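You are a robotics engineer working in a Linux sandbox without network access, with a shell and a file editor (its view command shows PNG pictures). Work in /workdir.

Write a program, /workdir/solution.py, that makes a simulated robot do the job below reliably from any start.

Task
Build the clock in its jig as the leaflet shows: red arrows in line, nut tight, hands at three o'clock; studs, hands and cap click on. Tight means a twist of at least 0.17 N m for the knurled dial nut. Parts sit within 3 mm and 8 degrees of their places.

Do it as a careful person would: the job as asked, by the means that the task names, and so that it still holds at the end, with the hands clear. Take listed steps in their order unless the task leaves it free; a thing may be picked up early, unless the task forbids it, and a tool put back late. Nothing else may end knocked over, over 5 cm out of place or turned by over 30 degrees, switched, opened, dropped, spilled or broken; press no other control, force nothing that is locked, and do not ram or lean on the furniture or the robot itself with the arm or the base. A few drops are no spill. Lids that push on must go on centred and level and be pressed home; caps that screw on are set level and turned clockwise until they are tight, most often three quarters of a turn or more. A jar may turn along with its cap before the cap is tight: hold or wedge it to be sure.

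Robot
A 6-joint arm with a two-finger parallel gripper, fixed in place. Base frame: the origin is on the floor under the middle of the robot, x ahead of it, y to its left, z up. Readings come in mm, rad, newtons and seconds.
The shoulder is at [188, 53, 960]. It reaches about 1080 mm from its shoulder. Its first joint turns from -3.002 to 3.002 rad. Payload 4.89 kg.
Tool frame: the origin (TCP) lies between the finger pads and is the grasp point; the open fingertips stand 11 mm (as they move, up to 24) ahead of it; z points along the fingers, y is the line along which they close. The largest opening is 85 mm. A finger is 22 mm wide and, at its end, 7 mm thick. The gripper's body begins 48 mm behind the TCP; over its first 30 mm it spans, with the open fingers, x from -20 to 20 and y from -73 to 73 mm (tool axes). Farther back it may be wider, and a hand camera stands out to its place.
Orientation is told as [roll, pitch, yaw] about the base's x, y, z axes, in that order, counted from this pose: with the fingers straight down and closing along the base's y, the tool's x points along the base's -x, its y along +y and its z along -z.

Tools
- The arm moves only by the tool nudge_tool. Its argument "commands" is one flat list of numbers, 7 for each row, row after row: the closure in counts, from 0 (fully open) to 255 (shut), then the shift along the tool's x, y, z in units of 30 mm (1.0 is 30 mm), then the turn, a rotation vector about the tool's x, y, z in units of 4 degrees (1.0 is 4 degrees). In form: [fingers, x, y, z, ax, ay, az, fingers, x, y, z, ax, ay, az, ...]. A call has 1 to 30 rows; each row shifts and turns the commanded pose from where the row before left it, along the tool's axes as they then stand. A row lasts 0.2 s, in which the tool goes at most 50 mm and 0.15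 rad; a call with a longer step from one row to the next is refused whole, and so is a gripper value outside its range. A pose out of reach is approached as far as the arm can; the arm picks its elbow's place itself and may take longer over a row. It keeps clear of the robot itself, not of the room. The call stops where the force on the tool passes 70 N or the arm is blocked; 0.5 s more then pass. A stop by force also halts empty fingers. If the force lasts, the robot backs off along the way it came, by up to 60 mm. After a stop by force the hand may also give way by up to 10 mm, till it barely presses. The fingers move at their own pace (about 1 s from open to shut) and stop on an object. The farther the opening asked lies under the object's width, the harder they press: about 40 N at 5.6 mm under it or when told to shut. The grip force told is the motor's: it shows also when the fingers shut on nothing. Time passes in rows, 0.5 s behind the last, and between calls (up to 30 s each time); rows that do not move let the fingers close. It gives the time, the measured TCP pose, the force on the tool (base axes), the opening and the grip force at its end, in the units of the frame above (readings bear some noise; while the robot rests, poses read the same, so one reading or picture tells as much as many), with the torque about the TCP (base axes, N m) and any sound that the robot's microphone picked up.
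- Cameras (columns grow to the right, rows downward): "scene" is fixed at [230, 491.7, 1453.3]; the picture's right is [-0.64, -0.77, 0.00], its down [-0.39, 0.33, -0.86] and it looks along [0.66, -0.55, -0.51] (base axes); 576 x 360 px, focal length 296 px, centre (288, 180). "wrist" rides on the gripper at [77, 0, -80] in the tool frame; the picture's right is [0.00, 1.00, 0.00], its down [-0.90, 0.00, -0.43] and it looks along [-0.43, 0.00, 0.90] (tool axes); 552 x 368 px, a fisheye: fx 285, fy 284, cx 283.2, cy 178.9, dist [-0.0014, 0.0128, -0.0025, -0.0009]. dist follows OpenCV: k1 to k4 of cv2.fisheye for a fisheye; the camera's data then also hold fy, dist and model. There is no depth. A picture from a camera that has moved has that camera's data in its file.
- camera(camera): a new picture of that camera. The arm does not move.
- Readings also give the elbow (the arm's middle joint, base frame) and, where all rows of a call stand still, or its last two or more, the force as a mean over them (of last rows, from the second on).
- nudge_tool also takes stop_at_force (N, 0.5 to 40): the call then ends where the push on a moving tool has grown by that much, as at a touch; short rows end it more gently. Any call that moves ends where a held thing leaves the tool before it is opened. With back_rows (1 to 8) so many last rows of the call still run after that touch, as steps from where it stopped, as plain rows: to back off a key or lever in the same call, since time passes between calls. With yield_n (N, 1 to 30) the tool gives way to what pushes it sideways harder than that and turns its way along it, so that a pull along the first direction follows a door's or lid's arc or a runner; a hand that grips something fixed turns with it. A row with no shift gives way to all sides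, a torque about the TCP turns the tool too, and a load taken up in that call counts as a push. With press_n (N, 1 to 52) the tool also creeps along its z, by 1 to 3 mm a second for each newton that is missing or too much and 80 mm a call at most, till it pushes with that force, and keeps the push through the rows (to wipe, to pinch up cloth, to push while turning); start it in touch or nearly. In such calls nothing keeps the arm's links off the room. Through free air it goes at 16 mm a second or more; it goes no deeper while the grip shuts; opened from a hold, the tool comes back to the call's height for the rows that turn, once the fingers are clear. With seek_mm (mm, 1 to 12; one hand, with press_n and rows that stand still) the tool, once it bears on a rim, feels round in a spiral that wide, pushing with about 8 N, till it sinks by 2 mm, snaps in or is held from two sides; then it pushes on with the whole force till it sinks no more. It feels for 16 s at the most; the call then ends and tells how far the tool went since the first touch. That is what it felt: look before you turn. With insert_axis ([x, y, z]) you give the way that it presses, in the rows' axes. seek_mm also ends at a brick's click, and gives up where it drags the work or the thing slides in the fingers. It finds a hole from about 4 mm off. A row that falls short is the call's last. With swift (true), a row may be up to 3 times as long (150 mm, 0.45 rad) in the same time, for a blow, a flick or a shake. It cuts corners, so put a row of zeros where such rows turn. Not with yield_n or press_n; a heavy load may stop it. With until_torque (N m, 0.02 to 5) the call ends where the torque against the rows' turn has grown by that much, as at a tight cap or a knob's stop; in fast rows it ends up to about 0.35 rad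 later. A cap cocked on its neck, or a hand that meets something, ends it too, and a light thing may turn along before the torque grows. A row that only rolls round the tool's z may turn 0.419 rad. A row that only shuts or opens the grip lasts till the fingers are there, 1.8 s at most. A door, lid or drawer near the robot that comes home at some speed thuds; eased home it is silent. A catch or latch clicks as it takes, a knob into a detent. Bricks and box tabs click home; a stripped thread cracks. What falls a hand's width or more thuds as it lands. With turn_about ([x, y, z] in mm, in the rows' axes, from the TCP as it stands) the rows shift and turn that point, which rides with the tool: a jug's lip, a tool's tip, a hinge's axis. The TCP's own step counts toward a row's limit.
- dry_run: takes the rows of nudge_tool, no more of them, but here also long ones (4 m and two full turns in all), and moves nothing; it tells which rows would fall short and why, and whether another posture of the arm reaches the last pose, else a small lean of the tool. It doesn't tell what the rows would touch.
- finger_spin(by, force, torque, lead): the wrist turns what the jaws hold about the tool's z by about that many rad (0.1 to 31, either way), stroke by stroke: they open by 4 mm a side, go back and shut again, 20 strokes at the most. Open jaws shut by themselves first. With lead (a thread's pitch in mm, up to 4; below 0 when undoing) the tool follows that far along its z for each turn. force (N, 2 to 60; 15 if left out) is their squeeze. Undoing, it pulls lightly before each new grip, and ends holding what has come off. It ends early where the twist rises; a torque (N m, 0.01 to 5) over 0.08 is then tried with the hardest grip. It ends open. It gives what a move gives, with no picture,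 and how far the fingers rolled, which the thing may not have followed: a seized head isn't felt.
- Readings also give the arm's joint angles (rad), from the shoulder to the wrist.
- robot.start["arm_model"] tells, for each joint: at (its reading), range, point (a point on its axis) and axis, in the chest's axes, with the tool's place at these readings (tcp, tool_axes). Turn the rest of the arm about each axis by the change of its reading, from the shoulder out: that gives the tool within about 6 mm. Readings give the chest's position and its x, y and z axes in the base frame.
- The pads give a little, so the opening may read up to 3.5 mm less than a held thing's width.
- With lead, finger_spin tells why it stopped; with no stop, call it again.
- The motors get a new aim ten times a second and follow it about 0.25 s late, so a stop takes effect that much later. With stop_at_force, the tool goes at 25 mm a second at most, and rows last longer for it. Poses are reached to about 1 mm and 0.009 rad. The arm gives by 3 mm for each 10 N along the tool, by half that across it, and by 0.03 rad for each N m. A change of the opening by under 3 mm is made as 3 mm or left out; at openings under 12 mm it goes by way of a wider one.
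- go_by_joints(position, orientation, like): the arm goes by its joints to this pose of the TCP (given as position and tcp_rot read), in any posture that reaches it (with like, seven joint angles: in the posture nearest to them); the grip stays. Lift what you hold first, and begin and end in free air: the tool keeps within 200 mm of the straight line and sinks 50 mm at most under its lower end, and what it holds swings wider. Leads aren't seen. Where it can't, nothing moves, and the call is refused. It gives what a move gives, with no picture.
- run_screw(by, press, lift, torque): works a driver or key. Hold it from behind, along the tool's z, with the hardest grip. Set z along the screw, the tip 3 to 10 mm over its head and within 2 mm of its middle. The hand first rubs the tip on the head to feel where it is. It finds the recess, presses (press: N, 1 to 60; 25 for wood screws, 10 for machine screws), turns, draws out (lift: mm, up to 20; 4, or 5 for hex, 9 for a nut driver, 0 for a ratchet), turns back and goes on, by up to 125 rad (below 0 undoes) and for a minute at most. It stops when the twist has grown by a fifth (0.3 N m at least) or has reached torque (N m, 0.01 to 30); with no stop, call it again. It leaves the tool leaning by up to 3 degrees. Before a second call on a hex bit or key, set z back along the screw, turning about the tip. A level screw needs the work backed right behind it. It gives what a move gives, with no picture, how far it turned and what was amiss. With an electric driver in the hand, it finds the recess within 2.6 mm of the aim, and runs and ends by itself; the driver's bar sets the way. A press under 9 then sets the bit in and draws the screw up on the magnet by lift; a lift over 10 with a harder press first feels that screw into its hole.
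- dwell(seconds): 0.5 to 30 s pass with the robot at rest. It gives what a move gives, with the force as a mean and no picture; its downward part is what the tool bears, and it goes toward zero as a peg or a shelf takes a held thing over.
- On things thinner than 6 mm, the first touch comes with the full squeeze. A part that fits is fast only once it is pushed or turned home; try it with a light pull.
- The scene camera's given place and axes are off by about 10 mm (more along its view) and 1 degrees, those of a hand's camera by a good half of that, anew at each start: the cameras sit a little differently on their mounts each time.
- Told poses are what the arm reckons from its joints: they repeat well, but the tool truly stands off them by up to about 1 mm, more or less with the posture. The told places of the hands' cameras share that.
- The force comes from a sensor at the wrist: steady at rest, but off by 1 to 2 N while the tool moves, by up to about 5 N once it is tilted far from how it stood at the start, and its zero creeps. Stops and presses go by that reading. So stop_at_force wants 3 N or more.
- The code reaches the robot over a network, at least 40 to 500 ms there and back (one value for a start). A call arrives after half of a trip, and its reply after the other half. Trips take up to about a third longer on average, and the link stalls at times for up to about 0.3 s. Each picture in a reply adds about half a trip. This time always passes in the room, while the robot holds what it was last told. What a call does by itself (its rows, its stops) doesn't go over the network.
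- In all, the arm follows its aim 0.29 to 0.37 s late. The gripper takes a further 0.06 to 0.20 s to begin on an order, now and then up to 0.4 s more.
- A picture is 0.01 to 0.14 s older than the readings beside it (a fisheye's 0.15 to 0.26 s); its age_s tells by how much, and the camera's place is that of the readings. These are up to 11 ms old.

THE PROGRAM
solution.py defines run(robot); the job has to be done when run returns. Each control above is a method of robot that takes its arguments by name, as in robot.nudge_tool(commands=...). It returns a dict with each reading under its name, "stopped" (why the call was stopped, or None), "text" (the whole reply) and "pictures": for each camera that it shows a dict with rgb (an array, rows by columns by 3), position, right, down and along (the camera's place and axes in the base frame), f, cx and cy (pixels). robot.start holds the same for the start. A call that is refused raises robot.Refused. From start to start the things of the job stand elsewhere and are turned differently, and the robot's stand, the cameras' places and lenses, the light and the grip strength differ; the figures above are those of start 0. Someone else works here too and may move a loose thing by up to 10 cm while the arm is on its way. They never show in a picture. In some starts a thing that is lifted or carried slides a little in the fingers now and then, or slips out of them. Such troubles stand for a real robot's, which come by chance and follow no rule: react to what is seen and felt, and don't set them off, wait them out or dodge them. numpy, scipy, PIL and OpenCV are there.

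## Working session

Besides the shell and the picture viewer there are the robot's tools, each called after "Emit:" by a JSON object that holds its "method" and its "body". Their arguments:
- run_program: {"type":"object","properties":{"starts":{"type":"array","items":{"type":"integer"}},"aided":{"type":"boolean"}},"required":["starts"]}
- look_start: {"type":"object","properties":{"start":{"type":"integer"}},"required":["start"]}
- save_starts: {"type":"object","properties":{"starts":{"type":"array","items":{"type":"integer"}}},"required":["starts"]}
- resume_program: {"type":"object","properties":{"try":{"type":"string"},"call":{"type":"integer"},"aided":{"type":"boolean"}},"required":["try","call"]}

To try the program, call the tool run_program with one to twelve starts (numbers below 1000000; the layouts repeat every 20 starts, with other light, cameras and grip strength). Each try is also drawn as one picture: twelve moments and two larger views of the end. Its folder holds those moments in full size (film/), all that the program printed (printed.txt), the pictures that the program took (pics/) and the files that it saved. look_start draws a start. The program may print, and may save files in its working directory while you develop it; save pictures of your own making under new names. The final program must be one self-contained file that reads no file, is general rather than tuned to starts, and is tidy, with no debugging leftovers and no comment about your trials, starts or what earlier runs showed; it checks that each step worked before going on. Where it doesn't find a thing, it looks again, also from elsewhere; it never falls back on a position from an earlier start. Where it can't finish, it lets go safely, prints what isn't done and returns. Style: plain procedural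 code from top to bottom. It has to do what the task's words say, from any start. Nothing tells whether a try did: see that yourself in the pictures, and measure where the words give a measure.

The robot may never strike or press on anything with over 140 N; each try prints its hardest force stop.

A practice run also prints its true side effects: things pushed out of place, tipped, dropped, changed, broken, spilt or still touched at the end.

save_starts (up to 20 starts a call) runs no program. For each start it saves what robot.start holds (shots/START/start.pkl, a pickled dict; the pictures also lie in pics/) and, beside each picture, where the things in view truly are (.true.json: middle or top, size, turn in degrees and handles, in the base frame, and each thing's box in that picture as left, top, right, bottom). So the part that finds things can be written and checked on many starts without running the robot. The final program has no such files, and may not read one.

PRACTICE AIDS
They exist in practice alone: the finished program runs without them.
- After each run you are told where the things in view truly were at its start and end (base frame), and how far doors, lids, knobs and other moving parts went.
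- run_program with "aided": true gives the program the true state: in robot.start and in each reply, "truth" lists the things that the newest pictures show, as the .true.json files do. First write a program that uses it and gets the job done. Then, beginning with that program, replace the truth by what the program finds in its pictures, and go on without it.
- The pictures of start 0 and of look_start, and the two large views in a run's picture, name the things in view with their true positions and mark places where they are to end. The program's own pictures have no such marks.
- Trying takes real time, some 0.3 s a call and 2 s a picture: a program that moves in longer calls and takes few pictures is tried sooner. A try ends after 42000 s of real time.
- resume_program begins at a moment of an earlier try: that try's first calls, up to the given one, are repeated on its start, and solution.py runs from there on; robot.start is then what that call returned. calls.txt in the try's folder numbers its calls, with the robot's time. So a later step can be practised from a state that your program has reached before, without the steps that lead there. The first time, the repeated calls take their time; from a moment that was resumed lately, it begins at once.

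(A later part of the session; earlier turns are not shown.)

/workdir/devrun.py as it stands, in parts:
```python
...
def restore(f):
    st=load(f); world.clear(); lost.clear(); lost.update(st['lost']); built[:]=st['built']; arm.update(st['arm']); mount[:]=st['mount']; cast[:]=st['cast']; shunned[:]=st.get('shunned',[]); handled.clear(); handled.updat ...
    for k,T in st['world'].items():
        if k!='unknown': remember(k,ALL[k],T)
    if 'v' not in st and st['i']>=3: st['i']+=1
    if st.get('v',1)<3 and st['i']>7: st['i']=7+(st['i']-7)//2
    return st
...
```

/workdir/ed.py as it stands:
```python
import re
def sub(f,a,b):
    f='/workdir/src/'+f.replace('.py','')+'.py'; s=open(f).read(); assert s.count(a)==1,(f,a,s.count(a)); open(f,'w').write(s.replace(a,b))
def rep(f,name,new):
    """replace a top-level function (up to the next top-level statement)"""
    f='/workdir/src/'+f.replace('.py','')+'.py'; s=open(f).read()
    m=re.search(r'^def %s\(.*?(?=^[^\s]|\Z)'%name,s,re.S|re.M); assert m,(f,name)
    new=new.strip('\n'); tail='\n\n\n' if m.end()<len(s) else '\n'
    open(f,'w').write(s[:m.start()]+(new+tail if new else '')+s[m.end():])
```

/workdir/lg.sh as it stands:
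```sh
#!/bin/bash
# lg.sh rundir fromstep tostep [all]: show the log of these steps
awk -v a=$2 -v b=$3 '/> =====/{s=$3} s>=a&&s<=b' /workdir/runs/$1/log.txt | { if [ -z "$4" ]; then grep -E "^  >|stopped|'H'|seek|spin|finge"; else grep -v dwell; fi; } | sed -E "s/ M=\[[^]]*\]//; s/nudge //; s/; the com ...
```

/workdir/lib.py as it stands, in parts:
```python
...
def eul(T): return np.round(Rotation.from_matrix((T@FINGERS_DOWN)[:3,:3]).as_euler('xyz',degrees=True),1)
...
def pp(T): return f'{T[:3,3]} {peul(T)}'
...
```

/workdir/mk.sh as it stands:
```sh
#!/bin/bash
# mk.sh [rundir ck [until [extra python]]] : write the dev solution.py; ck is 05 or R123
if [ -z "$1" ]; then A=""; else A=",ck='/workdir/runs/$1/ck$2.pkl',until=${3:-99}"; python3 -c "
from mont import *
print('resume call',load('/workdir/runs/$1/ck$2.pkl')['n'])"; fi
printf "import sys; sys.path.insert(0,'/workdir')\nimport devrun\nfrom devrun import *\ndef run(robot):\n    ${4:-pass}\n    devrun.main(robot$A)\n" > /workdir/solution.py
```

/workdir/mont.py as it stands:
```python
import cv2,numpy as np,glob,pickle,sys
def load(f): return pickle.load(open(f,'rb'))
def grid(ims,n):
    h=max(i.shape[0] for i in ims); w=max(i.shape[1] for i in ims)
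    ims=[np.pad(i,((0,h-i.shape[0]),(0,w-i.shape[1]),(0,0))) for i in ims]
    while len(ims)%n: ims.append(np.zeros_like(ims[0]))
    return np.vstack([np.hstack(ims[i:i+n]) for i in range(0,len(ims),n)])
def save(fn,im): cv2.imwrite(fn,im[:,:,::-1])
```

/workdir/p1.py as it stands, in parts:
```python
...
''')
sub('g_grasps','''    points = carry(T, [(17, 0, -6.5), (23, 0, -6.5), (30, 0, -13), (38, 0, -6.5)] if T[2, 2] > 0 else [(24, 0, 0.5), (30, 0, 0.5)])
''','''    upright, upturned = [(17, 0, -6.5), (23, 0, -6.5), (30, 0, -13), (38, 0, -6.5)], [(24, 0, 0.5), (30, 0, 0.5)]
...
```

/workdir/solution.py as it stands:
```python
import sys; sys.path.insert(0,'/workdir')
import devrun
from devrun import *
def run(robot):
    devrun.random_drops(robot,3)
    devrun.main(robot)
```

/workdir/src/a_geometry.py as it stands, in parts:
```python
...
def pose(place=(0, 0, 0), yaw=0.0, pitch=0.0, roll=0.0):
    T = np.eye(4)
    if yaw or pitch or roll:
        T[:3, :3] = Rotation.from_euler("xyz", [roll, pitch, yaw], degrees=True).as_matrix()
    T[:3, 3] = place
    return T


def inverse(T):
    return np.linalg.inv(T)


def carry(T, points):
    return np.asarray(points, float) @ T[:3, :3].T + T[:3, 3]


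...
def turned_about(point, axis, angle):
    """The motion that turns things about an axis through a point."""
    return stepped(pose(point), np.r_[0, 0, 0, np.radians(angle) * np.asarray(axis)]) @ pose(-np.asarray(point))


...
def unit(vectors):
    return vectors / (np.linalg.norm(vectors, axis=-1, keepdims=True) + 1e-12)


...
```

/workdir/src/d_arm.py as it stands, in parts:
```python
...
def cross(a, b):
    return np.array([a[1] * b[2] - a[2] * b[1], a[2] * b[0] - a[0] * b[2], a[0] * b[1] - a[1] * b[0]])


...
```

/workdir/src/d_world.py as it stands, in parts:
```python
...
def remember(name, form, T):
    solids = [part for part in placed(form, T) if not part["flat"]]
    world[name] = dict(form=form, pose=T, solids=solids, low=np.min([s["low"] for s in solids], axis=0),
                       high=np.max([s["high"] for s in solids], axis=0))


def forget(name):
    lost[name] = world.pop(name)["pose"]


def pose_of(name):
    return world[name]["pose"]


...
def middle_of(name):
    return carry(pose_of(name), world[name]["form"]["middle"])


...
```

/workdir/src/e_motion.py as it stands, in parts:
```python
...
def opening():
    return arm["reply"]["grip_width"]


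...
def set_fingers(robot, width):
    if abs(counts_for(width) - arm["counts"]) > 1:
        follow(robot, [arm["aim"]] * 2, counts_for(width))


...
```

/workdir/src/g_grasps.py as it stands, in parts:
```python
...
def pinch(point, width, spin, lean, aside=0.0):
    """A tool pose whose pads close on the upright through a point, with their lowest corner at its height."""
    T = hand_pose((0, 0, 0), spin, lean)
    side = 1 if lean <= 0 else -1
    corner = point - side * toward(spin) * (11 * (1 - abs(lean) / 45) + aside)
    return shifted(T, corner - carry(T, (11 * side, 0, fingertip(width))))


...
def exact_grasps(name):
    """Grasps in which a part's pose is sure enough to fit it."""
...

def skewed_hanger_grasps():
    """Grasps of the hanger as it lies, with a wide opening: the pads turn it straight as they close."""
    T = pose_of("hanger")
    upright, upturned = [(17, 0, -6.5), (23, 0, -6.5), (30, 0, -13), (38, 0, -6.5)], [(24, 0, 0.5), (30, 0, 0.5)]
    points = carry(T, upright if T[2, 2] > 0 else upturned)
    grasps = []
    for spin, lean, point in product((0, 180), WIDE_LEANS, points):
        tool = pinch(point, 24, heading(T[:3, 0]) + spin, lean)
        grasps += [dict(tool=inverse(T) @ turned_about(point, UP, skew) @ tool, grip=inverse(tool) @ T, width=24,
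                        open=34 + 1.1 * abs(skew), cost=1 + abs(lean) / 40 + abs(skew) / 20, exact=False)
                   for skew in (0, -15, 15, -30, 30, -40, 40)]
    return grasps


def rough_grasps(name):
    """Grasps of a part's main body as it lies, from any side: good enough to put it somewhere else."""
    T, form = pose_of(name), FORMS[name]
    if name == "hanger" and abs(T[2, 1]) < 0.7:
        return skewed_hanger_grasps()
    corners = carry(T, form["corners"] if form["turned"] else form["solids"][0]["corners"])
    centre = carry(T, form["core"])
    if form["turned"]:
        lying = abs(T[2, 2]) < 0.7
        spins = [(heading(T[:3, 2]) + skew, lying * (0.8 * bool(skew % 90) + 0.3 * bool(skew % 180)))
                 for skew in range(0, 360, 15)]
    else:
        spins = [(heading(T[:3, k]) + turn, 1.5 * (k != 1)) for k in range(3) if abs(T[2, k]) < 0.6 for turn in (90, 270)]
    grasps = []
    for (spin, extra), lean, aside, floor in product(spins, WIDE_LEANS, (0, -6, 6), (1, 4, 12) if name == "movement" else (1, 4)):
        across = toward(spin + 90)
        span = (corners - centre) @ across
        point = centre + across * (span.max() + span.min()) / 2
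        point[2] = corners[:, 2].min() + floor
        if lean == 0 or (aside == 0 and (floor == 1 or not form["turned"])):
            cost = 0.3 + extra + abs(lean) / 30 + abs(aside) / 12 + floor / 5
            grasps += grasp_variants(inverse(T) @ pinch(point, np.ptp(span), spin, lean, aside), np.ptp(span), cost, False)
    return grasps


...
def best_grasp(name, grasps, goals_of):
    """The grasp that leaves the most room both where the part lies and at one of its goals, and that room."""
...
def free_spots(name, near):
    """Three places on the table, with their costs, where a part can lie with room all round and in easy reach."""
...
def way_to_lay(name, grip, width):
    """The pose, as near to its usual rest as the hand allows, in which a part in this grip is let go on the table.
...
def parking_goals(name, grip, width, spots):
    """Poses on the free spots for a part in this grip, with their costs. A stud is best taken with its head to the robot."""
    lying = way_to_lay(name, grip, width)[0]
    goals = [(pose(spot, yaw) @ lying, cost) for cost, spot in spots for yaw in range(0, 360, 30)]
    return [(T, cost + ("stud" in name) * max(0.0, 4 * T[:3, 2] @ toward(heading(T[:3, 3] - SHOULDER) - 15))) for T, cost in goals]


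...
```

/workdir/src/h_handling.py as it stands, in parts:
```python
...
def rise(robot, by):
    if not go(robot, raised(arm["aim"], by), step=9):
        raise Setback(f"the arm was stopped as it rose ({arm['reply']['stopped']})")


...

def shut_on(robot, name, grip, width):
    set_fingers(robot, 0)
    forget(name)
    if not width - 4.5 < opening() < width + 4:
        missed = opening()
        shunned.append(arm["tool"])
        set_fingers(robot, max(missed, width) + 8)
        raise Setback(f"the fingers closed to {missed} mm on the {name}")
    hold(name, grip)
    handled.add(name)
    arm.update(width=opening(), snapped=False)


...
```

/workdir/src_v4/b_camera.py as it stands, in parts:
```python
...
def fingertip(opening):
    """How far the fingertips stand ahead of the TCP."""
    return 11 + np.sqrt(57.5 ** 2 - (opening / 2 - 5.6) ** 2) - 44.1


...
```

```bash
cd /workdir && python3 - <<'E'
from ed import *
rep('g_grasps','skewed_hanger_grasps','''
def edge_grasps_of_hanger():
    """Grasps of the hanger as it lies, wherever the pads cover enough of its edges.

    The fingers may come in askew, with a wide opening: the pads turn the hanger straight as they close.
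    """
    T = pose_of("hanger")
    along = unit(cross(T[:3, 1], UP))
    frame = pose(T[:3, 3])
    frame[:3, :3] = np.c_[along, T[:3, 1], cross(along, T[:3, 1])]
    bends = [(-7.5, 0, 0.75), (29.75, 0, 0.75), (29.75, 0, -16.25), (44, 0, -16.25)]
    strip = carry(inverse(frame) @ T, np.vstack([np.linspace(a, b, int(np.abs(np.subtract(a, b)).sum()))
                                                 for a, b in zip(bends, bends[1:])]))
    lowest = carry(inverse(frame) @ T, HANGER["corners"])[:, 2].min()
    roll = np.clip(np.degrees(np.arcsin(T[2, 1])), -20, 20)
    skews = [(UP, skew) for skew in (0, -15, 15, -30, 30, -40, 40)] + [(along, -roll)] * int(abs(roll) > 8)
    grasps = []
    for x, floor, spin, lean in product(np.arange(strip[:, 0].min() - 6, strip[:, 0].max() + 9, 5), (1, 5, 11), (0, 180), WIDE_LEANS):
        tool = pinch((x, 0, lowest + floor), 24, spin, lean)
        depth = 9.5 - np.abs(carry(inverse(tool), strip)[:, ::2] - [0, fingertip(24) - 11]).max(axis=1)
        covered = strip[depth > 0]
        if len(covered) >= 8:
            point, tool = carry(frame, covered.mean(axis=0)), frame @ tool
            cost = 1 + abs(lean) / 40 + max(0, 26 - len(covered)) / 8
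            grasps += [dict(tool=inverse(T) @ turned_about(point, axis, skew) @ tool, grip=inverse(tool) @ T, width=24,
                            open=34 + 1.1 * abs(skew), cost=cost + abs(skew) / 20, exact=False) for axis, skew in skews]
    return grasps
''')
sub('g_grasps','return skewed_hanger_grasps()','return edge_grasps_of_hanger()')
E
cat > tpark.py <<'E'
from devrun import *
import lib
def plan(name):
    t0=time.time(); spots = free_spots(name, middle_of(name))
    grasps = [dict(grasp, cost=grasp["cost"] + way_to_lay(name, grasp["grip"], grasp["width"])[1])
              for grasp in exact_grasps(name) + rough_grasps(name) if (pose_of(name) @ grasp["tool"])[2, 2] < -0.2]
    t1=time.time()
    g,room=best_grasp(name, grasps, lambda grasp: parking_goals(name, grasp["grip"], grasp["width"], spots))
    return g,room,len(grasps),t1-t0,time.time()-t1
def tell(name):
    g,room,n,t1,t2=plan(name)
    print(name,pp(pose_of(name)),'n',n,'t %.0f %.0f'%(t1,t2),'room %.1f'%room,*(('cost %.1f'%g['cost'],'open %.0f'%g['open'],'tool',eul(pose_of(name)@g['tool']),'tcp in part',g['tool'][:3,3].round()) if g else ()),flush=True)
if __name__=='__main__':
    restore('runs/034_start233/ck02.pkl'); T=pose_of('hanger'); tell('hanger')
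    for dy in (-30,-8,8,30,60,90,180):
        remember('hanger',HANGER,turned_about(carry(T,HANGER['middle']),UP,dy)@T); tell('hanger')
E
python3 tpark.py
```

```text
hanger [ 957.44 -612.52  745.21] [ -0.  -22.7 173.6] n 2582 t 1 0 room 4.0 cost 3.5 open 50 tool [ -0.   45.  158.6] tcp in part [46. -3.  4.]
hanger [ 953.4  -622.85  745.21] [ -0.  -22.7 143.6] n 2582 t 1 0 room 4.0 cost 2.8 open 34 tool [  0.  -45.  -36.4] tcp in part [46. -0.  4.]
hanger [ 956.91 -615.46  745.21] [ -0.  -22.7 165.6] n 2582 t 1 0 room 4.0 cost 3.5 open 50 tool [ -0.   45.  150.6] tcp in part [46. -3.  4.]
hanger [ 957.57 -609.53  745.21] [  -0.   -22.7 -178.4] n 2582 t 1 0 room 4.0 cost 4.2 open 67 tool [ -0.   45.  151.6] tcp in part [44. -7.  4.]
hanger [ 955.78 -601.55  745.21] [  -0.   -22.7 -156.4] n 2582 t 1 0 room -1000.0
hanger [ 948.85 -592.88  745.21] [  -0.   -22.7 -126.4] n 2582 t 1 0 room -1000.0
hanger [ 938.51 -588.83  745.21] [ -0.  -22.7 -96.4] n 2582 t 1 0 room -1000.0
hanger [ 914.83 -607.76  745.21] [ -0.  -22.7  -6.4] n 2582 t 1 0 room 3.9 cost 1.0 open 34 tool [  0.   52.7 173.6] tcp in part [-1.  0. 21.]
```

```bash
cd /workdir && python3 - <<'E'
from ed import *
sub('g_grasps','(0, -15, 15, -30, 30, -40, 40)]','(0, -15, 15, -28, 28, -40, 40, -50, 50, -60, 60)]')
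sub('g_grasps','open=34 + 1.1 * abs(skew), cost','open=min(85, 34 + 1.1 * abs(skew)), cost')
sub('h_handling','''def shut_on(robot, name, grip, width):
    set_fingers(robot, 0)
    forget(name)
    if not width - 4.5 < opening() < width + 4:
''','''def shut_on(robot, name, grip, width, exact=True):
    set_fingers(robot, 0)
    forget(name)
    if not (width - 4.5 < opening() < width + 4 or (not exact and opening() > 3)):
''')
sub('h_handling','''grasp["grip"], grasp["width"])
    rise(robot, 45)''','''grasp["grip"], grasp["width"], grasp["exact"])
    rise(robot, 45)''')
E
python3 tpark.py; ./mk.sh 034_start233 02 4
```

```text
hanger [ 957.44 -612.52  745.21] [ -0.  -22.7 173.6] n 3646 t 1 0 room 4.0 cost 3.5 open 50 tool [ -0.   45.  158.6] tcp in part [46. -3.  4.]
hanger [ 953.4  -622.85  745.21] [ -0.  -22.7 143.6] n 3646 t 1 0 room 4.0 cost 2.8 open 34 tool [  0.  -45.  -36.4] tcp in part [46. -0.  4.]
hanger [ 956.91 -615.46  745.21] [ -0.  -22.7 165.6] n 3646 t 1 0 room 4.0 cost 3.5 open 50 tool [ -0.   45.  150.6] tcp in part [46. -3.  4.]
hanger [ 957.57 -609.53  745.21] [  -0.   -22.7 -178.4] n 3646 t 1 0 room 4.0 cost 4.2 open 65 tool [ -0.   45.  153.6] tcp in part [45. -6.  4.]
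hanger [ 955.78 -601.55  745.21] [  -0.   -22.7 -156.4] n 3646 t 1 0 room 4.0 cost 5.2 open 85 tool [ -0.   45.  153.6] tcp in part [ 42. -10.   5.]
hanger [ 948.85 -592.88  745.21] [  -0.   -22.7 -126.4] n 3646 t 1 1 room -1000.0
hanger [ 938.51 -588.83  745.21] [ -0.  -22.7 -96.4] n 3646 t 1 1 room 1.8 cost 6.8 open 85 tool [ -0.  -45.  -36.4] tcp in part [ 11. -10.  18.]
hanger [ 914.83 -607.76  745.21] [ -0.  -22.7  -6.4] n 3646 t 1 0 room 3.9 cost 1.0 open 34 tool [  0.   52.7 173.6] tcp in part [-1.  0. 21.]
resume call 283
```

```bash
cd /workdir && ./mk.sh "" "" "" "devrun.random_drops(robot,2)" && cat solution.py
```

```text
import sys; sys.path.insert(0,'/workdir')
import devrun
from devrun import *
def run(robot):
    devrun.random_drops(robot,2)
    devrun.main(robot)
```

Emit:
{"method": "run_program", "body": {"starts": [250,251,253,254,257,259], "aided": true}}

```text
start 250: the program ran to its end; ended at 1899 s after 831 calls; force stops 0; side effects: none; picture: runs/035_start250/film.png
truly, at the start (base frame, mm): clock movement middle [474.0, -529.0, 768.0], turned -70.0 degrees; clock hanger middle [639.0, -280.0, 745.0], turned -37.0 degrees; poured dial middle [481.0, 38.0, 771.0], turned -34.0 degrees; knurled dial nut middle [429.0, -182.0, 744.0], turned 78.0 degrees; twelve stud middle [425.0, -325.0, 747.0], turned -114.0 degrees; hour stud middle [648.0, -558.0, 747.0], turned 123.0 degrees; hour stud middle [709.0, -396.0, 747.0], turned -50.0 degrees; hour stud middle [415.0, -379.0, 747.0], turned 147.0 degrees; short hour hand middle [610.0, -418.0, 759.0], turned -87.0 degrees; long minute hand middle [622.0, -494.0, 759.0], turned -87.0 degrees; centre cap middle [506.0, -356.0, 745.0], turned -109.0 degrees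; clock parts board middle [600.0, -425.0, 753.0], turned -87.0 degrees
truly, at the end (base frame, mm): poured dial middle [560.0, -150.0, 771.0], turned -91.0 degrees; knurled dial nut middle [560.0, -150.0, 778.0], turned 81.0 degrees; twelve stud middle [630.0, -151.0, 777.0], turned -70.0 degrees; hour stud middle [558.0, -220.0, 777.0], turned -117.0 degrees; hour stud middle [562.0, -80.0, 777.0], turned 34.0 degrees; hour stud middle [490.0, -148.0, 777.0], turned -143.0 degrees; short hour hand middle [560.0, -169.0, 789.0], turned -91.0 degrees; long minute hand middle [586.0, -151.0, 796.0], turned -92.0 degrees; centre cap middle [560.0, -150.0, 805.0], turned -99.0 degrees; dial rest middle [481.0, 38.0, 754.0], turned -59.0 degrees; clock leaflet middle [849.0, -54.0, 873.0], turned -100.0 degrees; clock parts board middle [601.0, -425.0, 753.0], turned -87.0 degrees
drops: ['nut', 'hour hand']
nut: dropped for practice
hour hand: dropped for practice
calls 831 wall 1690

start 251: the program ran to its end; ended at 1697 s after 772 calls; force stops 0; side effects: none; picture: runs/035_start251/film.png
truly, at the start (base frame, mm): clock movement middle [556.0, -327.0, 768.0], turned 96.0 degrees; clock hanger middle [512.0, -478.0, 745.0], turned 59.0 degrees; poured dial middle [732.0, 32.0, 771.0], turned -102.0 degrees; knurled dial nut middle [620.0, -444.0, 744.0], turned 161.0 degrees; hour stud middle [480.0, -367.0, 747.0], turned -92.0 degrees; hour stud middle [766.0, -181.0, 755.0], turned 45.0 degrees; hour stud middle [821.0, -357.0, 747.0], turned -59.0 degrees; short hour hand middle [740.0, -439.0, 759.0], turned -89.0 degrees; long minute hand middle [750.0, -515.0, 759.0], turned -89.0 degrees
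truly, at the end (base frame, mm): poured dial middle [660.0, -199.0, 771.0], turned -91.0 degrees; knurled dial nut middle [660.0, -199.0, 778.0], turned 149.0 degrees; twelve stud middle [730.0, -201.0, 777.0], turned 59.0 degrees; hour stud middle [661.0, -129.0, 777.0], turned 30.0 degrees; hour stud middle [658.0, -269.0, 777.0], turned -172.0 degrees; hour stud middle [590.0, -198.0, 777.0], turned -131.0 degrees; short hour hand middle [660.0, -218.0, 789.0], turned -91.0 degrees; long minute hand middle [687.0, -200.0, 796.0], turned -91.0 degrees; centre cap middle [660.0, -200.0, 805.0], turned -106.0 degrees; dial rest middle [732.0, 32.0, 754.0], turned -127.0 degrees; clock leaflet middle [956.0, -294.0, 873.0], turned -93.0 degrees; clock parts board middle [730.0, -446.0, 753.0], turned -89.0 degrees
drops: ['movement', 'hanger']
movement: dropped for practice
hanger: dropped for practice
calls 772 wall 1760

start 253: the program ran to its end; ended at 1582 s after 785 calls; force stops 0; side effects: none; picture: runs/035_start253/film.png
truly, at the start (base frame, mm): clock movement middle [640.0, -326.0, 768.0], turned 26.0 degrees; poured dial middle [776.0, 47.0, 771.0], turned -89.0 degrees; knurled dial nut middle [562.0, -454.0, 744.0], turned -12.0 degrees; twelve stud middle [792.0, -428.0, 747.0], turned -5.0 degrees; hour stud middle [764.0, -153.0, 755.0], turned -142.0 degrees; hour stud middle [601.0, -206.0, 747.0], turned 15.0 degrees; hour stud middle [706.0, -637.0, 747.0], turned -168.0 degrees; short hour hand middle [731.0, -491.0, 759.0], turned -76.0 degrees; centre cap middle [548.0, -562.0, 746.0], turned -67.0 degrees
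truly, at the end (base frame, mm): poured dial middle [710.0, -199.0, 771.0], turned -90.0 degrees; knurled dial nut middle [710.0, -200.0, 778.0], turned 3.0 degrees; twelve stud middle [780.0, -200.0, 777.0], turned -110.0 degrees; hour stud middle [709.0, -269.0, 777.0], turned -69.0 degrees; hour stud middle [640.0, -199.0, 777.0], turned -148.0 degrees; hour stud middle [710.0, -129.0, 777.0], turned 39.0 degrees; short hour hand middle [710.0, -218.0, 789.0], turned -90.0 degrees; long minute hand middle [737.0, -200.0, 796.0], turned -90.0 degrees; centre cap middle [710.0, -200.0, 805.0], turned 7.0 degrees; clock leaflet middle [1002.0, -293.0, 873.0], turned -86.0 degrees; dial rest middle [776.0, 47.0, 754.0], turned -114.0 degrees; clock parts board middle [723.0, -498.0, 753.0], turned -76.0 degrees
drops: ['nut', 'cap']
nut: dropped for practice
cap: dropped for practice
calls 785 wall 1531

start 254: the program ran to its end; ended at 2176 s after 922 calls; force stops 0; side effects: none; picture: runs/035_start254/film.png
truly, at the start (base frame, mm): clock movement middle [453.0, -355.0, 768.0], turned 49.0 degrees; clock hanger middle [730.0, -90.0, 753.0], turned -20.0 degrees; poured dial middle [499.0, 113.0, 771.0], turned -97.0 degrees; knurled dial nut middle [526.0, -209.0, 744.0], turned 63.0 degrees; twelve stud middle [603.0, -50.0, 755.0], turned 118.0 degrees; hour stud middle [667.0, -152.0, 755.0], turned 172.0 degrees; hour stud middle [658.0, -528.0, 747.0], turned -32.0 degrees; hour stud middle [439.0, -488.0, 747.0], turned -32.0 degrees; short hour hand middle [609.0, -363.0, 759.0], turned -90.0 degrees; long minute hand middle [618.0, -439.0, 759.0], turned -90.0 degrees; clock parts board middle [599.0, -369.0, 753.0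], turned -90.0 degrees
truly, at the end (base frame, mm): poured dial middle [610.0, -100.0, 771.0], turned -91.0 degrees; knurled dial nut middle [610.0, -100.0, 778.0], turned 122.0 degrees; twelve stud middle [680.0, -101.0, 777.0], turned -67.0 degrees; hour stud middle [609.0, -170.0, 777.0], turned -39.0 degrees; hour stud middle [540.0, -99.0, 777.0], turned -91.0 degrees; hour stud middle [611.0, -30.0, 777.0], turned -142.0 degrees; short hour hand middle [609.0, -119.0, 789.0], turned -90.0 degrees; long minute hand middle [636.0, -101.0, 796.0], turned -91.0 degrees; centre cap middle [610.0, -100.0, 805.0], turned 91.0 degrees; clock leaflet middle [896.0, -164.0, 873.0], turned -97.0 degrees; dial rest middle [499.0, 113.0, 754.0], turned -122.0 degrees; clock parts board middle [599.0, -369.0, 753.0], turned -90.0 degrees
drops: ['brass stud C', 'white stud']
movement: the arm was stopped on its way (stopped in row 8: the held thing left the tool; the commanded pose is now the measured one)
white stud: the white stud is no longer where it was
white stud: dropped for practice
brass stud C: dropped for practice
brass stud C: the arm was stopped on its way (stopped in row 10: the held thing left the tool; the commanded pose is now the measured one)
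hour hand: the arm was stopped on its way (stopped in row 7: the held thing left the tool; the commanded pose is now the measured one)
calls 922 wall 2015

start 257: the program ran to its end; ended at 2326 s after 1087 calls; force stops 0; side effects: none; picture: runs/035_start257/film.png
truly, at the start (base frame, mm): clock movement middle [619.0, -327.0, 768.0], turned -111.0 degrees; clock hanger middle [600.0, -490.0, 745.0], turned 57.0 degrees; poured dial middle [631.0, 1.0, 771.0], turned -31.0 degrees; knurled dial nut middle [478.0, -455.0, 744.0], turned -115.0 degrees; twelve stud middle [588.0, -564.0, 747.0], turned -57.0 degrees; hour stud middle [708.0, -628.0, 747.0], turned 36.0 degrees; hour stud middle [494.0, -254.0, 747.0], turned 51.0 degrees; short hour hand middle [749.0, -478.0, 759.0], turned -92.0 degrees; long minute hand middle [755.0, -554.0, 759.0], turned -92.0 degrees; centre cap middle [466.0, -597.0, 746.0], turned 173.0 degrees
truly, at the end (base frame, mm): poured dial middle [659.0, -200.0, 771.0], turned -90.0 degrees; knurled dial nut middle [660.0, -200.0, 778.0], turned -103.0 degrees; twelve stud middle [729.0, -200.0, 777.0], turned 114.0 degrees; hour stud middle [659.0, -270.0, 777.0], turned -101.0 degrees; hour stud middle [659.0, -130.0, 777.0], turned 103.0 degrees; hour stud middle [589.0, -200.0, 777.0], turned -80.0 degrees; short hour hand middle [660.0, -219.0, 789.0], turned -90.0 degrees; long minute hand middle [686.0, -200.0, 796.0], turned -90.0 degrees; centre cap middle [660.0, -200.0, 805.0], turned -148.0 degrees; dial rest middle [631.0, 1.0, 754.0], turned -56.0 degrees; clock leaflet middle [948.0, -230.0, 873.0], turned -84.0 degrees; clock parts board middle [738.0, -483.0, 753.0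], turned -92.0 degrees
drops: ['brass stud C', 'cap']
dial: the dial is no longer where it was
white stud: the white stud does not go into its place
brass stud C: dropped for practice
cap: dropped for practice
calls 1087 wall 2070

start 259: the program ran to its end; ended at 2699 s after 1158 calls; force stops 0; side effects: none; picture: runs/035_start259/film.png
truly, at the start (base frame, mm): clock movement middle [472.0, -210.0, 768.0], turned 174.0 degrees; clock hanger middle [468.0, -560.0, 745.0], turned 109.0 degrees; poured dial middle [561.0, 2.0, 771.0], turned -36.0 degrees; knurled dial nut middle [514.0, -416.0, 744.0], turned -160.0 degrees; twelve stud middle [759.0, -343.0, 747.0], turned -86.0 degrees; hour stud middle [800.0, -151.0, 747.0], turned -31.0 degrees; hour stud middle [568.0, -350.0, 747.0], turned -176.0 degrees; hour stud middle [704.0, -355.0, 747.0], turned -31.0 degrees; short hour hand middle [667.0, -494.0, 759.0], turned -100.0 degrees; long minute hand middle [662.0, -571.0, 759.0], turned -100.0 degrees; centre cap middle [511.0, -328.0, 746.0], turned 31.0 degrees
truly, at the end (base frame, mm): poured dial middle [610.0, -200.0, 771.0], turned -91.0 degrees; knurled dial nut middle [611.0, -200.0, 778.0], turned -155.0 degrees; twelve stud middle [499.0, -440.0, 747.0], turned -112.0 degrees; hour stud middle [611.0, -130.0, 777.0], turned -175.0 degrees; hour stud middle [610.0, -270.0, 777.0], turned -104.0 degrees; hour stud middle [540.0, -199.0, 777.0], turned -164.0 degrees; short hour hand middle [610.0, -219.0, 789.0], turned -91.0 degrees; long minute hand middle [637.0, -201.0, 796.0], turned -91.0 degrees; centre cap middle [611.0, -200.0, 805.0], turned 40.0 degrees; dial rest middle [561.0, 2.0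, 754.0], turned -61.0 degrees; clock parts board middle [656.0, -499.0, 753.0], turned -100.0 degrees; clock leaflet middle [925.0, -302.0, 873.0], turned -93.0 degrees
drops: ['nut', 'hanger']
hanger: dropped for practice
hanger: the arm was stopped on its way (stopped in row 8: the held thing left the tool; the commanded pose is now the measured one)
nut: dropped for practice
FAILED: these parts do not look right: white stud
calls 1158 wall 2774
```

```bash
cd /workdir; ./lg.sh 035_start259 7 7 | head -90; ./lg.sh 035_start259 14 14
```

```text
 > ===== 7 click_on white stud 2109
 > sits_right white stud False [758.96 -339.31 747.76] [0. 90. -85.6]
 > best_grasp white stud room 4.0 cost 0.5 exact True tool [0. -11. 94.4]
 > sight_again white stud q=0.53 moved [-0.35 0.46 0.06] 0.0 -> [758.62 -338.85 747.82] [0. 90. -85.6]
 > descend left 0.1
 > check_grip white stud q=1 [-12.03 0.02 22.58] [-180. -79. 0.]
 > check_grip white stud q=2 [-11.96 0.08 22.58] [-180. -79. 0.]
 > track movement q=0.72 [609.2 -198.68 767.97] [0. 0.2 0.7]
 > check_grip white stud q=3 [-11.99 0.07 22.58] [-180. -79. 0.]
 > track movement q=0.72 [609.58 -198.88 767.99] [0. 0.2 0.6]
 > check_grip white stud q=4 [-11.98 0.06 22.58] [-180. -79. 0.]
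 > track movement q=0.74 [609.45 -198.86 768.25] [0. 0.2 1.]
 > check_grip white stud q=5 [-12.01 0.05 22.58] [-180. -79. 0.]
 > track movement q=0.71 [609.51 -198.75 768.18] [0. 0.1 0.7]
 > hover err [-0.28 0.14 -0.13] 0.3 tool [0. 79. -70.]
#754 1941.4 {saf: 5, 'rows': 11} p=[686.5, -217.6, 792.2] F=[1.1, -1.4, 4.6] w=14.0/31.3 ["stopped in row 10: FORCE"]
#755 1943.0 {saf: 5, 'rows': 3} p=[686.6, -217.5, 791.7] F=[0.8, -1.1, 5.1] w=14.0/31.7 ["stopped in row 3: FORCE"]
 > descend left 2.1
 > track movement q=0.74 [609.77 -199.61 767.81] [0. 0.1 0.4]
 > look_at_seat white stud [679.38 -198.78 775.91] [0.5 1.5 0.]
 > sits_right white stud True [679.38 -198.78 775.91] [0.5 1.5 0.]
 > track movement q=0.81 [609.93 -199.35 767.69] [0. 0.1 0.3]
#770 1971.8 {saf: 5, 'rows': 9} p=[679.4, -198.6, 811.9] F=[0.4, 0.2, 0.5] w=0.0/21.6 ["stopped in row 8: FORCE"]
#771 1973.4 {saf: 5, 'rows': 6} p=[679.5, -198.7, 811.9] F=[0.4, 0.4, 0.7] w=0.0/22.1 ["stopped in row 4: FORCE"]
 > descend left 5.9
#772 1975.4 {'press_n': 15, 'rows': 6, 'H': 'snap'} p=[680.2, -199.0, 810.5] F=[-1.89, 2.04, 13.16] w=0.0/22.1 ['heard: snap']
 > ===== 14 inspect clock 2762
 > track movement q=0.70 [610.36 -199.99 767.78] [-0. -0.1 -0.7]
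 > sits_right dial True [610.39 -199.93 767.87] [-0.1 0.1 -0.9]
 > sits_right nut True [610.53 -200.84 774.38] [-4.7 -0.5 -1.1]
 > sits_right brass stud A True [609.38 -269.79 774.58] [1. 0.9 -0.9]
 > sits_right brass stud B True [540.4 -199.32 774.74] [0.1 -0.2 -0.9]
 > sits_right brass stud C True [610.94 -129.94 774.71] [0.4 0.3 -0.4]
 > sits_right hour hand True [610.5 -200.17 785.74] [-0.1 0.1 -91.1]
 > sits_right minute hand True [610.5 -200.57 793.19] [-1.6 0.5 -1.]
 > sits_right cap True [610.47 -200.39 800.21] [-1.2 -0.8 0.]
```

```bash
cd /workdir && ./lg.sh 035_start257 4 4 | head -24;  ./lg.sh 035_start257 7 7 | grep -v "check_grip\|track" | cut -c1-150 | head -120
```

```text
 > ===== 4 seat_part dial 531
 > sits_right dial False [630.46 -0.28 766.83] [0.2 0.1 59.5]
 > best_rim_grasp (-1, 130, 1, np.float64(4.041276338516468))
 > sight_again dial q=0.69 moved [2.08 2.11 0.95] 0.2 -> [632.55 1.83 767.78] [0.1 0.1 59.6]
 > RECOVER 313
 > track jig q=0.71 [659.02 -200.14 747.82] [-0. 0.1 0.]
 > track movement q=0.68 [658.78 -200.42 747.04] [0.2 0.6 -0.1]
 > recognise dial q=0.68 [630.42 -0.2 766.96] [0.1 0.2 59.5]
 > sits_right dial False [630.42 -0.2 766.96] [0.1 0.2 59.5]
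 > best_rim_grasp (-1, 130, 1, np.float64(4.362107591894073))
 > sight_again dial q=0.70 moved [2.13 1.64 0.79] 0.1 -> [632.55 1.45 767.75] [0. 0.1 59.5]
 > check_grip dial q=1 [-0.6 3. 85.4] [-90. -40. 180.]
 > check_grip dial q=2 [-0.6 3. 85.4] [-90. -40. 180.]
 > track jig q=0.60 [659.15 -200.39 748.21] [-0. 0.1 -0.]
 > check_grip dial q=3 [-0.6 3. 85.4] [-90. -40. 180.]
 > track jig q=0.58 [659.27 -200.24 748.35] [-0. 0.1 -0.]
 > check_grip dial q=4 [-0.6 3. 85.4] [-90. -40. 180.]
 > track jig q=0.57 [659.19 -200.13 748.35] [-0. 0.1 -0.]
 > hover err [0.4 0.31 0.09] 0.2 tool [-82.5 0. 41.5]
 > descend left 0.6
 > track jig q=0.67 [658.94 -200.03 748.09] [-0. 0.1 -0.]
 > track movement q=0.52 [658.06 -199.55 747.48] [0.2 0.6 -0.2]
 > look_at_seat dial [658.65 -199.57 766.88] [0.3 0.6 3.3]
 > sits_right dial True [658.65 -199.57 766.88] [0.3 0.6 3.3]
 > ===== 7 click_on white stud 907
 > sits_right white stud False [584.72 -561.47 747.42] [0. 89.9 -57.8]
 > best_grasp white stud room -1000.0 
 > best_grasp white stud room 4.0 cost 0.5 exact False tool [0. -0. -57.8]
 > sight_again white stud q=0.71 moved [-0.39 0.07 0.04] 0.2 -> [584.33 -561.4 747.46] [0.2 89.9 -57.8]
 > descend left -0.7
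 > descend left 2.3
 > recognise white stud q=0.69 [528.2 -526.29 747.38] [-0. 90. 30.2]
 > park white stud
 > sits_right white stud False [528.2 -526.29 747.38] [-0. 90. 30.2]
 > best_grasp white stud room 4.0 cost 0.5 exact True tool [0. -11. -149.8]
 > sight_again white stud q=0.81 moved [-0.12 0.06 0.02] 0.0 -> [528.08 -526.23 747.39] [-0. 89.9 30.2]
 > descend left 0.6
 > hover err [-0.81 0.66 -0.13] 0.4 tool [-0. 79. -90.]
#480 1191.6 {saf: 5, 'rows': 11} p=[729.2, -218.8, 793.8] F=[1.4, -0.3, -3.6] w=13.6/48.9 ["stopped in row 6: FORCE"]
#481 1193.3 {saf: 5, 'rows': 8} p=[729.3, -219.7, 792.3] F=[1.3, -0.2, -3.7] w=13.6/49.5 ["stopped in row 5: FORCE"]
#482 1195.2 {saf: 5, 'rows': 7} p=[729.2, -219.5, 790.3] F=[1.4, -0.4, -2.4] w=13.6/48.7 ["stopped in row 6: FORCE"]
#483 1196.7 {saf: 5, 'rows': 5} p=[729.2, -219.4, 790.4] F=[2.0, -2.6, -2.9] w=13.6/49.2 ["stopped in row 4: FORCE"]
 > descend left 4.4
#486 1200.4 {saf: 5, 'rows': 8} p=[729.5, -218.4, 794.0] F=[2.3, -2.1, -3.3] w=13.6/48.9 ["stopped in row 4: FORCE"]
#487 1201.8 {saf: 5, 'rows': 9} p=[729.2, -217.9, 794.3] F=[1.3, -0.7, -3.5] w=13.6/48.6 ["stopped in row 3: FORCE"]
 > descend left 8.3
#490 1207.0 {saf: 5, 'rows': 12} p=[729.4, -219.6, 790.2] F=[1.2, 0.3, -2.6] w=13.6/49.1 ["stopped in row 11: FORCE"]
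#491 1208.5 {saf: 5, 'rows': 5} p=[729.3, -219.6, 790.2] F=[1.4, 0.3, -2.0] w=13.6/49.1 ["stopped in row 4: FORCE"]
 > descend left 4.2
#494 1212.2 {saf: 5, 'rows': 8} p=[730.3, -219.0, 793.6] F=[-1.6, -0.9, -3.0] w=13.6/48.2 ["stopped in row 4: FORCE"]
#495 1213.9 {saf: 5, 'rows': 8} p=[730.3, -219.0, 793.6] F=[-1.4, -0.9, -2.7] w=13.6/48.9 ["stopped in row 5: FORCE"]
 > descend left 7.6
#498 1218.0 {saf: 5, 'rows': 11} p=[728.5, -218.0, 794.1] F=[1.8, 0.3, -2.8] w=13.6/48.8 ["stopped in row 6: FORCE"]
#499 1219.5 {saf: 5, 'rows': 9} p=[728.5, -218.0, 794.1] F=[1.9, 0.3, -2.8] w=13.6/48.9 ["stopped in row 4: FORCE"]
 > descend left 8.1
#502 1223.8 {saf: 5, 'rows': 12} p=[730.9, -215.8, 794.5] F=[1.4, 0.0, -2.9] w=13.6/48.9 ["stopped in row 7: FORCE"]
#503 1225.3 {saf: 5, 'rows': 9} p=[730.9, -215.8, 794.5] F=[1.8, 0.2, -2.7] w=13.6/48.7 ["stopped in row 4: FORCE"]
 > descend left 8.5
#506 1230.5 {saf: 5, 'rows': 12} p=[729.0, -220.2, 790.2] F=[1.6, 0.1, -2.3] w=13.6/48.8 ["stopped in row 11: FORCE"]
#507 1232.1 {saf: 5, 'rows': 5} p=[729.5, -220.0, 790.2] F=[2.0, 0.3, -2.5] w=13.6/48.6 ["stopped in row 4: FORCE"]
 > descend left 4.2
#510 1235.8 {saf: 5, 'rows': 8} p=[730.1, -218.5, 793.6] F=[-0.7, -2.7, -3.2] w=13.6/48.7 ["stopped in row 4: FORCE"]
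#511 1237.3 {saf: 5, 'rows': 8} p=[730.2, -218.2, 793.9] F=[-0.3, -1.2, -3.4] w=13.6/49.4 ["stopped in row 3: FORCE"]
 > descend left 7.9
#514 1241.7 {saf: 5, 'rows': 12} p=[728.5, -218.8, 793.6] F=[1.7, 0.3, -4.2] w=13.6/48.6 ["stopped in row 7: FORCE"]
#515 1243.9 {saf: 5, 'rows': 8} p=[729.1, -219.5, 790.2] F=[1.8, 0.4, -2.7] w=13.6/48.7 ["stopped in row 7: FORCE"]
#516 1245.5 {saf: 5, 'rows': 5} p=[729.1, -219.5, 790.2] F=[2.3, 0.6, -2.7] w=13.6/48.8 ["stopped in row 4: FORCE"]
 > descend left 4.2
#519 1249.2 {saf: 5, 'rows': 8} p=[728.3, -218.4, 794.1] F=[2.9, -2.1, -3.2] w=13.6/49.1 ["stopped in row 4: FORCE"]
#520 1250.6 {saf: 5, 'rows': 9} p=[728.3, -218.4, 794.1] F=[3.2, -2.6, -3.5] w=13.6/49.3 ["stopped in row 4: FORCE"]
 > descend left 8.1
#523 1255.6 {saf: 5, 'rows': 11} p=[729.7, -219.9, 790.4] F=[1.4, 0.2, -2.3] w=13.6/48.6 ["stopped in row 10: FORCE"]
#524 1257.1 {saf: 5, 'rows': 5} p=[729.7, -220.0, 790.4] F=[1.2, 0.8, -2.5] w=13.6/49.1 ["stopped in row 4: FORCE"]
 > descend left 4.4
 > hover err [0.05 0.4 0.33] 0.1 tool [-0. 79. -90.]
#535 1269.8 {saf: 5, 'rows': 11} p=[729.8, -217.9, 794.1] F=[1.5, 0.1, -2.4] w=13.6/49.0 ["stopped in row 5: FORCE"]
#536 1271.2 {saf: 5, 'rows': 9} p=[729.8, -217.9, 794.1] F=[1.6, 0.3, -2.4] w=13.6/48.8 ["stopped in row 4: FORCE"]
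 > descend left 8.3
#539 1275.4 {saf: 5, 'rows': 12} p=[729.2, -217.2, 794.1] F=[1.6, 0.2, -3.0] w=13.6/48.8 ["stopped in row 6: FORCE"]
#540 1276.8 {saf: 5, 'rows': 9} p=[729.2, -217.3, 794.1] F=[1.4, 0.3, -2.6] w=13.6/48.3 ["stopped in row 4: FORCE"]
 > descend left 8.3
#543 1282.0 {saf: 5, 'rows': 12} p=[729.3, -219.5, 790.3] F=[1.3, 0.1, -2.5] w=13.6/48.7 ["stopped in row 11: FORCE"]
#544 1283.5 {saf: 5, 'rows': 5} p=[729.1, -219.5, 790.3] F=[1.3, 0.1, -2.7] w=13.6/48.9 ["stopped in row 4: FORCE"]
 > descend left 4.5
#547 1287.2 {saf: 5, 'rows': 8} p=[729.8, -218.3, 793.8] F=[-0.5, -2.5, -3.0] w=13.6/48.6 ["stopped in row 4: FORCE"]
#548 1288.7 {saf: 5, 'rows': 8} p=[730.3, -218.2, 794.1] F=[-1.0, -1.7, -3.4] w=13.6/49.0 ["stopped in row 3: FORCE"]
 > descend left 8.3
#551 1292.8 {saf: 5, 'rows': 11} p=[728.5, -217.8, 794.1] F=[2.2, 0.6, -2.5] w=13.6/48.7 ["stopped in row 6: FORCE"]
#552 1294.2 {saf: 5, 'rows': 9} p=[728.5, -217.9, 794.1] F=[1.7, 0.2, -2.8] w=13.6/48.6 ["stopped in row 4: FORCE"]
 > descend left 8.3
#555 1298.6 {saf: 5, 'rows': 12} p=[729.4, -215.6, 794.1] F=[1.5, 0.2, -2.8] w=13.6/49.0 ["stopped in row 7: FORCE"]
#556 1300.0 {saf: 5, 'rows': 9} p=[729.4, -215.6, 794.1] F=[1.8, 0.2, -2.8] w=13.6/49.1 ["stopped in row 4: FORCE"]
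 > descend left 8.3
#559 1305.3 {saf: 5, 'rows': 12} p=[729.3, -220.1, 790.1] F=[1.6, 0.3, -2.3] w=13.6/48.6 ["stopped in row 12: FORCE"]
#560 1307.0 {saf: 5, 'rows': 5} p=[729.3, -220.1, 790.0] F=[1.9, 0.2, -2.2] w=13.6/48.7 ["stopped in row 5: FORCE"]
 > descend left 4.2
#563 1310.8 {saf: 5, 'rows': 8} p=[730.0, -218.5, 793.3] F=[0.2, -3.0, -2.5] w=13.6/48.7 ["stopped in row 4: FORCE"]
#564 1312.3 {saf: 5, 'rows': 8} p=[730.0, -218.4, 793.4] F=[0.3, -3.1, -2.2] w=13.6/48.8 ["stopped in row 4: FORCE"]
 > descend left 7.6
#567 1316.5 {saf: 5, 'rows': 11} p=[728.4, -219.1, 793.5] F=[1.6, 0.2, -3.8] w=13.6/49.0 ["stopped in row 6: FORCE"]
#568 1318.1 {saf: 5, 'rows': 8} p=[728.9, -219.4, 792.0] F=[1.8, -0.3, -4.1] w=13.6/49.0 ["stopped in row 5: FORCE"]
#569 1320.2 {saf: 5, 'rows': 7} p=[729.0, -219.5, 790.0] F=[2.0, -0.5, -2.9] w=13.6/49.1 ["stopped in row 7: FORCE"]
#570 1321.8 {saf: 5, 'rows': 5} p=[729.0, -219.5, 790.0] F=[1.9, -0.5, -2.5] w=13.6/48.4 ["stopped in row 4: FORCE"]
 > descend left 4.2
#573 1325.2 {saf: 5, 'rows': 9} p=[728.3, -218.2, 794.0] F=[2.8, -2.3, -2.9] w=13.6/48.9 ["stopped in row 3: FORCE"]
#574 1326.6 {saf: 5, 'rows': 9} p=[728.3, -218.1, 794.1] F=[2.1, -0.4, -3.0] w=13.6/48.8 ["stopped in row 3: FORCE"]
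 > descend left 8.3
#577 1331.8 {saf: 5, 'rows': 12} p=[729.8, -220.0, 790.2] F=[1.4, 0.1, -2.2] w=13.6/48.8 ["stopped in row 11: FORCE"]
#578 1333.3 {saf: 5, 'rows': 5} p=[729.8, -220.0, 790.2] F=[1.4, 0.1, -2.4] w=13.6/48.6 ["stopped in row 4: FORCE"]
 > descend left 4.4
 > hover err [0.61 -0.26 0.39] 0.4 tool [-0. 79. -90.]
#589 1346.3 {saf: 5, 'rows': 11} p=[729.9, -219.7, 792.2] F=[1.0, -0.1, -3.8] w=13.6/48.8 ["stopped in row 7: FORCE"]
#590 1347.9 {saf: 5, 'rows': 7} p=[729.9, -219.5, 792.4] F=[1.0, -0.7, -3.4] w=13.6/48.7 ["stopped in row 4: FORCE"]
 > descend left 6.5
#593 1351.8 {saf: 5, 'rows': 10} p=[730.4, -217.5, 794.3] F=[1.8, 0.2, -3.1] w=13.6/49.0 ["stopped in row 5: FORCE"]
#594 1353.3 {saf: 5, 'rows': 9} p=[730.3, -217.5, 794.3] F=[2.1, 0.3, -2.9] w=13.6/48.6 ["stopped in row 4: FORCE"]
 > descend left 8.4
#597 1358.5 {saf: 5, 'rows': 12} p=[729.7, -219.8, 789.9] F=[1.0, -0.1, -2.7] w=13.6/48.5 ["stopped in row 11: FORCE"]
#598 1360.0 {saf: 5, 'rows': 5} p=[729.8, -219.9, 789.9] F=[1.2, 0.1, -2.7] w=13.6/48.8 ["stopped in row 4: FORCE"]
 > descend left 4.0
#601 1363.8 {saf: 5, 'rows': 8} p=[730.6, -219.0, 793.7] F=[-0.8, -1.3, -3.4] w=13.6/48.4 ["stopped in row 4: FORCE"]
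#602 1365.4 {saf: 5, 'rows': 8} p=[730.8, -218.7, 794.0] F=[-0.7, -2.7, -3.0] w=13.6/48.6 ["stopped in row 4: FORCE"]
 > descend left 8.1
#605 1369.6 {saf: 5, 'rows': 11} p=[728.7, -218.7, 793.3] F=[1.6, 0.7, -3.9] w=13.6/48.5 ["stopped in row 7: FORCE"]
#606 1371.3 {saf: 5, 'rows': 8} p=[729.1, -219.2, 792.4] F=[2.0, 0.1, -3.3] w=13.6/48.6 ["stopped in row 5: FORCE"]
 > descend left 6.5
#609 1375.4 {saf: 5, 'rows': 10} p=[729.8, -216.3, 794.1] F=[1.3, 0.4, -3.1] w=13.6/49.0 ["stopped in row 6: FORCE"]
#610 1377.0 {saf: 5, 'rows': 9} p=[729.8, -216.4, 794.1] F=[1.4, 0.5, -2.9] w=13.6/48.5 ["stopped in row 4: FORCE"]
 > descend left 8.2
#613 1382.2 {saf: 5, 'rows': 12} p=[729.9, -220.5, 790.1] F=[0.8, 0.4, -2.4] w=13.6/48.7 ["stopped in row 11: FORCE"]
#614 1383.8 {saf: 5, 'rows': 5} p=[729.9, -220.5, 790.1] F=[1.6, 0.5, -2.3] w=13.6/48.6 ["stopped in row 4: FORCE"]
 > descend left 4.2
#617 1387.5 {saf: 5, 'rows': 8} p=[730.7, -218.7, 793.8] F=[0.0, -2.7, -3.7] w=13.6/48.8 ["stopped in row 4: FORCE"]
#618 1389.0 {saf: 5, 'rows': 8} p=[730.7, -218.4, 794.0] F=[-0.3, -2.6, -2.9] w=13.6/48.6 ["stopped in row 4: FORCE"]
 > descend left 8.1
#621 1394.0 {saf: 5, 'rows': 11} p=[729.4, -219.7, 790.0] F=[1.3, 0.4, -2.8] w=13.6/48.9 ["stopped in row 10: FORCE"]
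#622 1395.5 {saf: 5, 'rows': 5} p=[729.2, -219.6, 790.0] F=[1.5, 0.1, -2.4] w=13.6/49.0 ["stopped in row 4: FORCE"]
 > descend left 4.1
#625 1399.2 {saf: 5, 'rows': 8} p=[729.1, -218.4, 793.3] F=[2.2, -2.6, -2.6] w=13.6/48.7 ["stopped in row 4: FORCE"]
#626 1400.7 {saf: 5, 'rows': 8} p=[729.3, -218.2, 793.6] F=[1.8, -2.0, -3.3] w=13.6/48.4 ["stopped in row 4: FORCE"]
 > descend left 7.7
#629 1405.0 {saf: 5, 'rows': 12} p=[731.2, -220.3, 794.0] F=[1.4, 0.3, -3.0] w=13.6/48.8 ["stopped in row 6: FORCE"]
#630 1406.4 {saf: 5, 'rows': 9} p=[731.2, -220.3, 794.0] F=[1.5, 0.4, -2.9] w=13.6/48.7 ["stopped in row 4: FORCE"]
 > descend left 8.1
```

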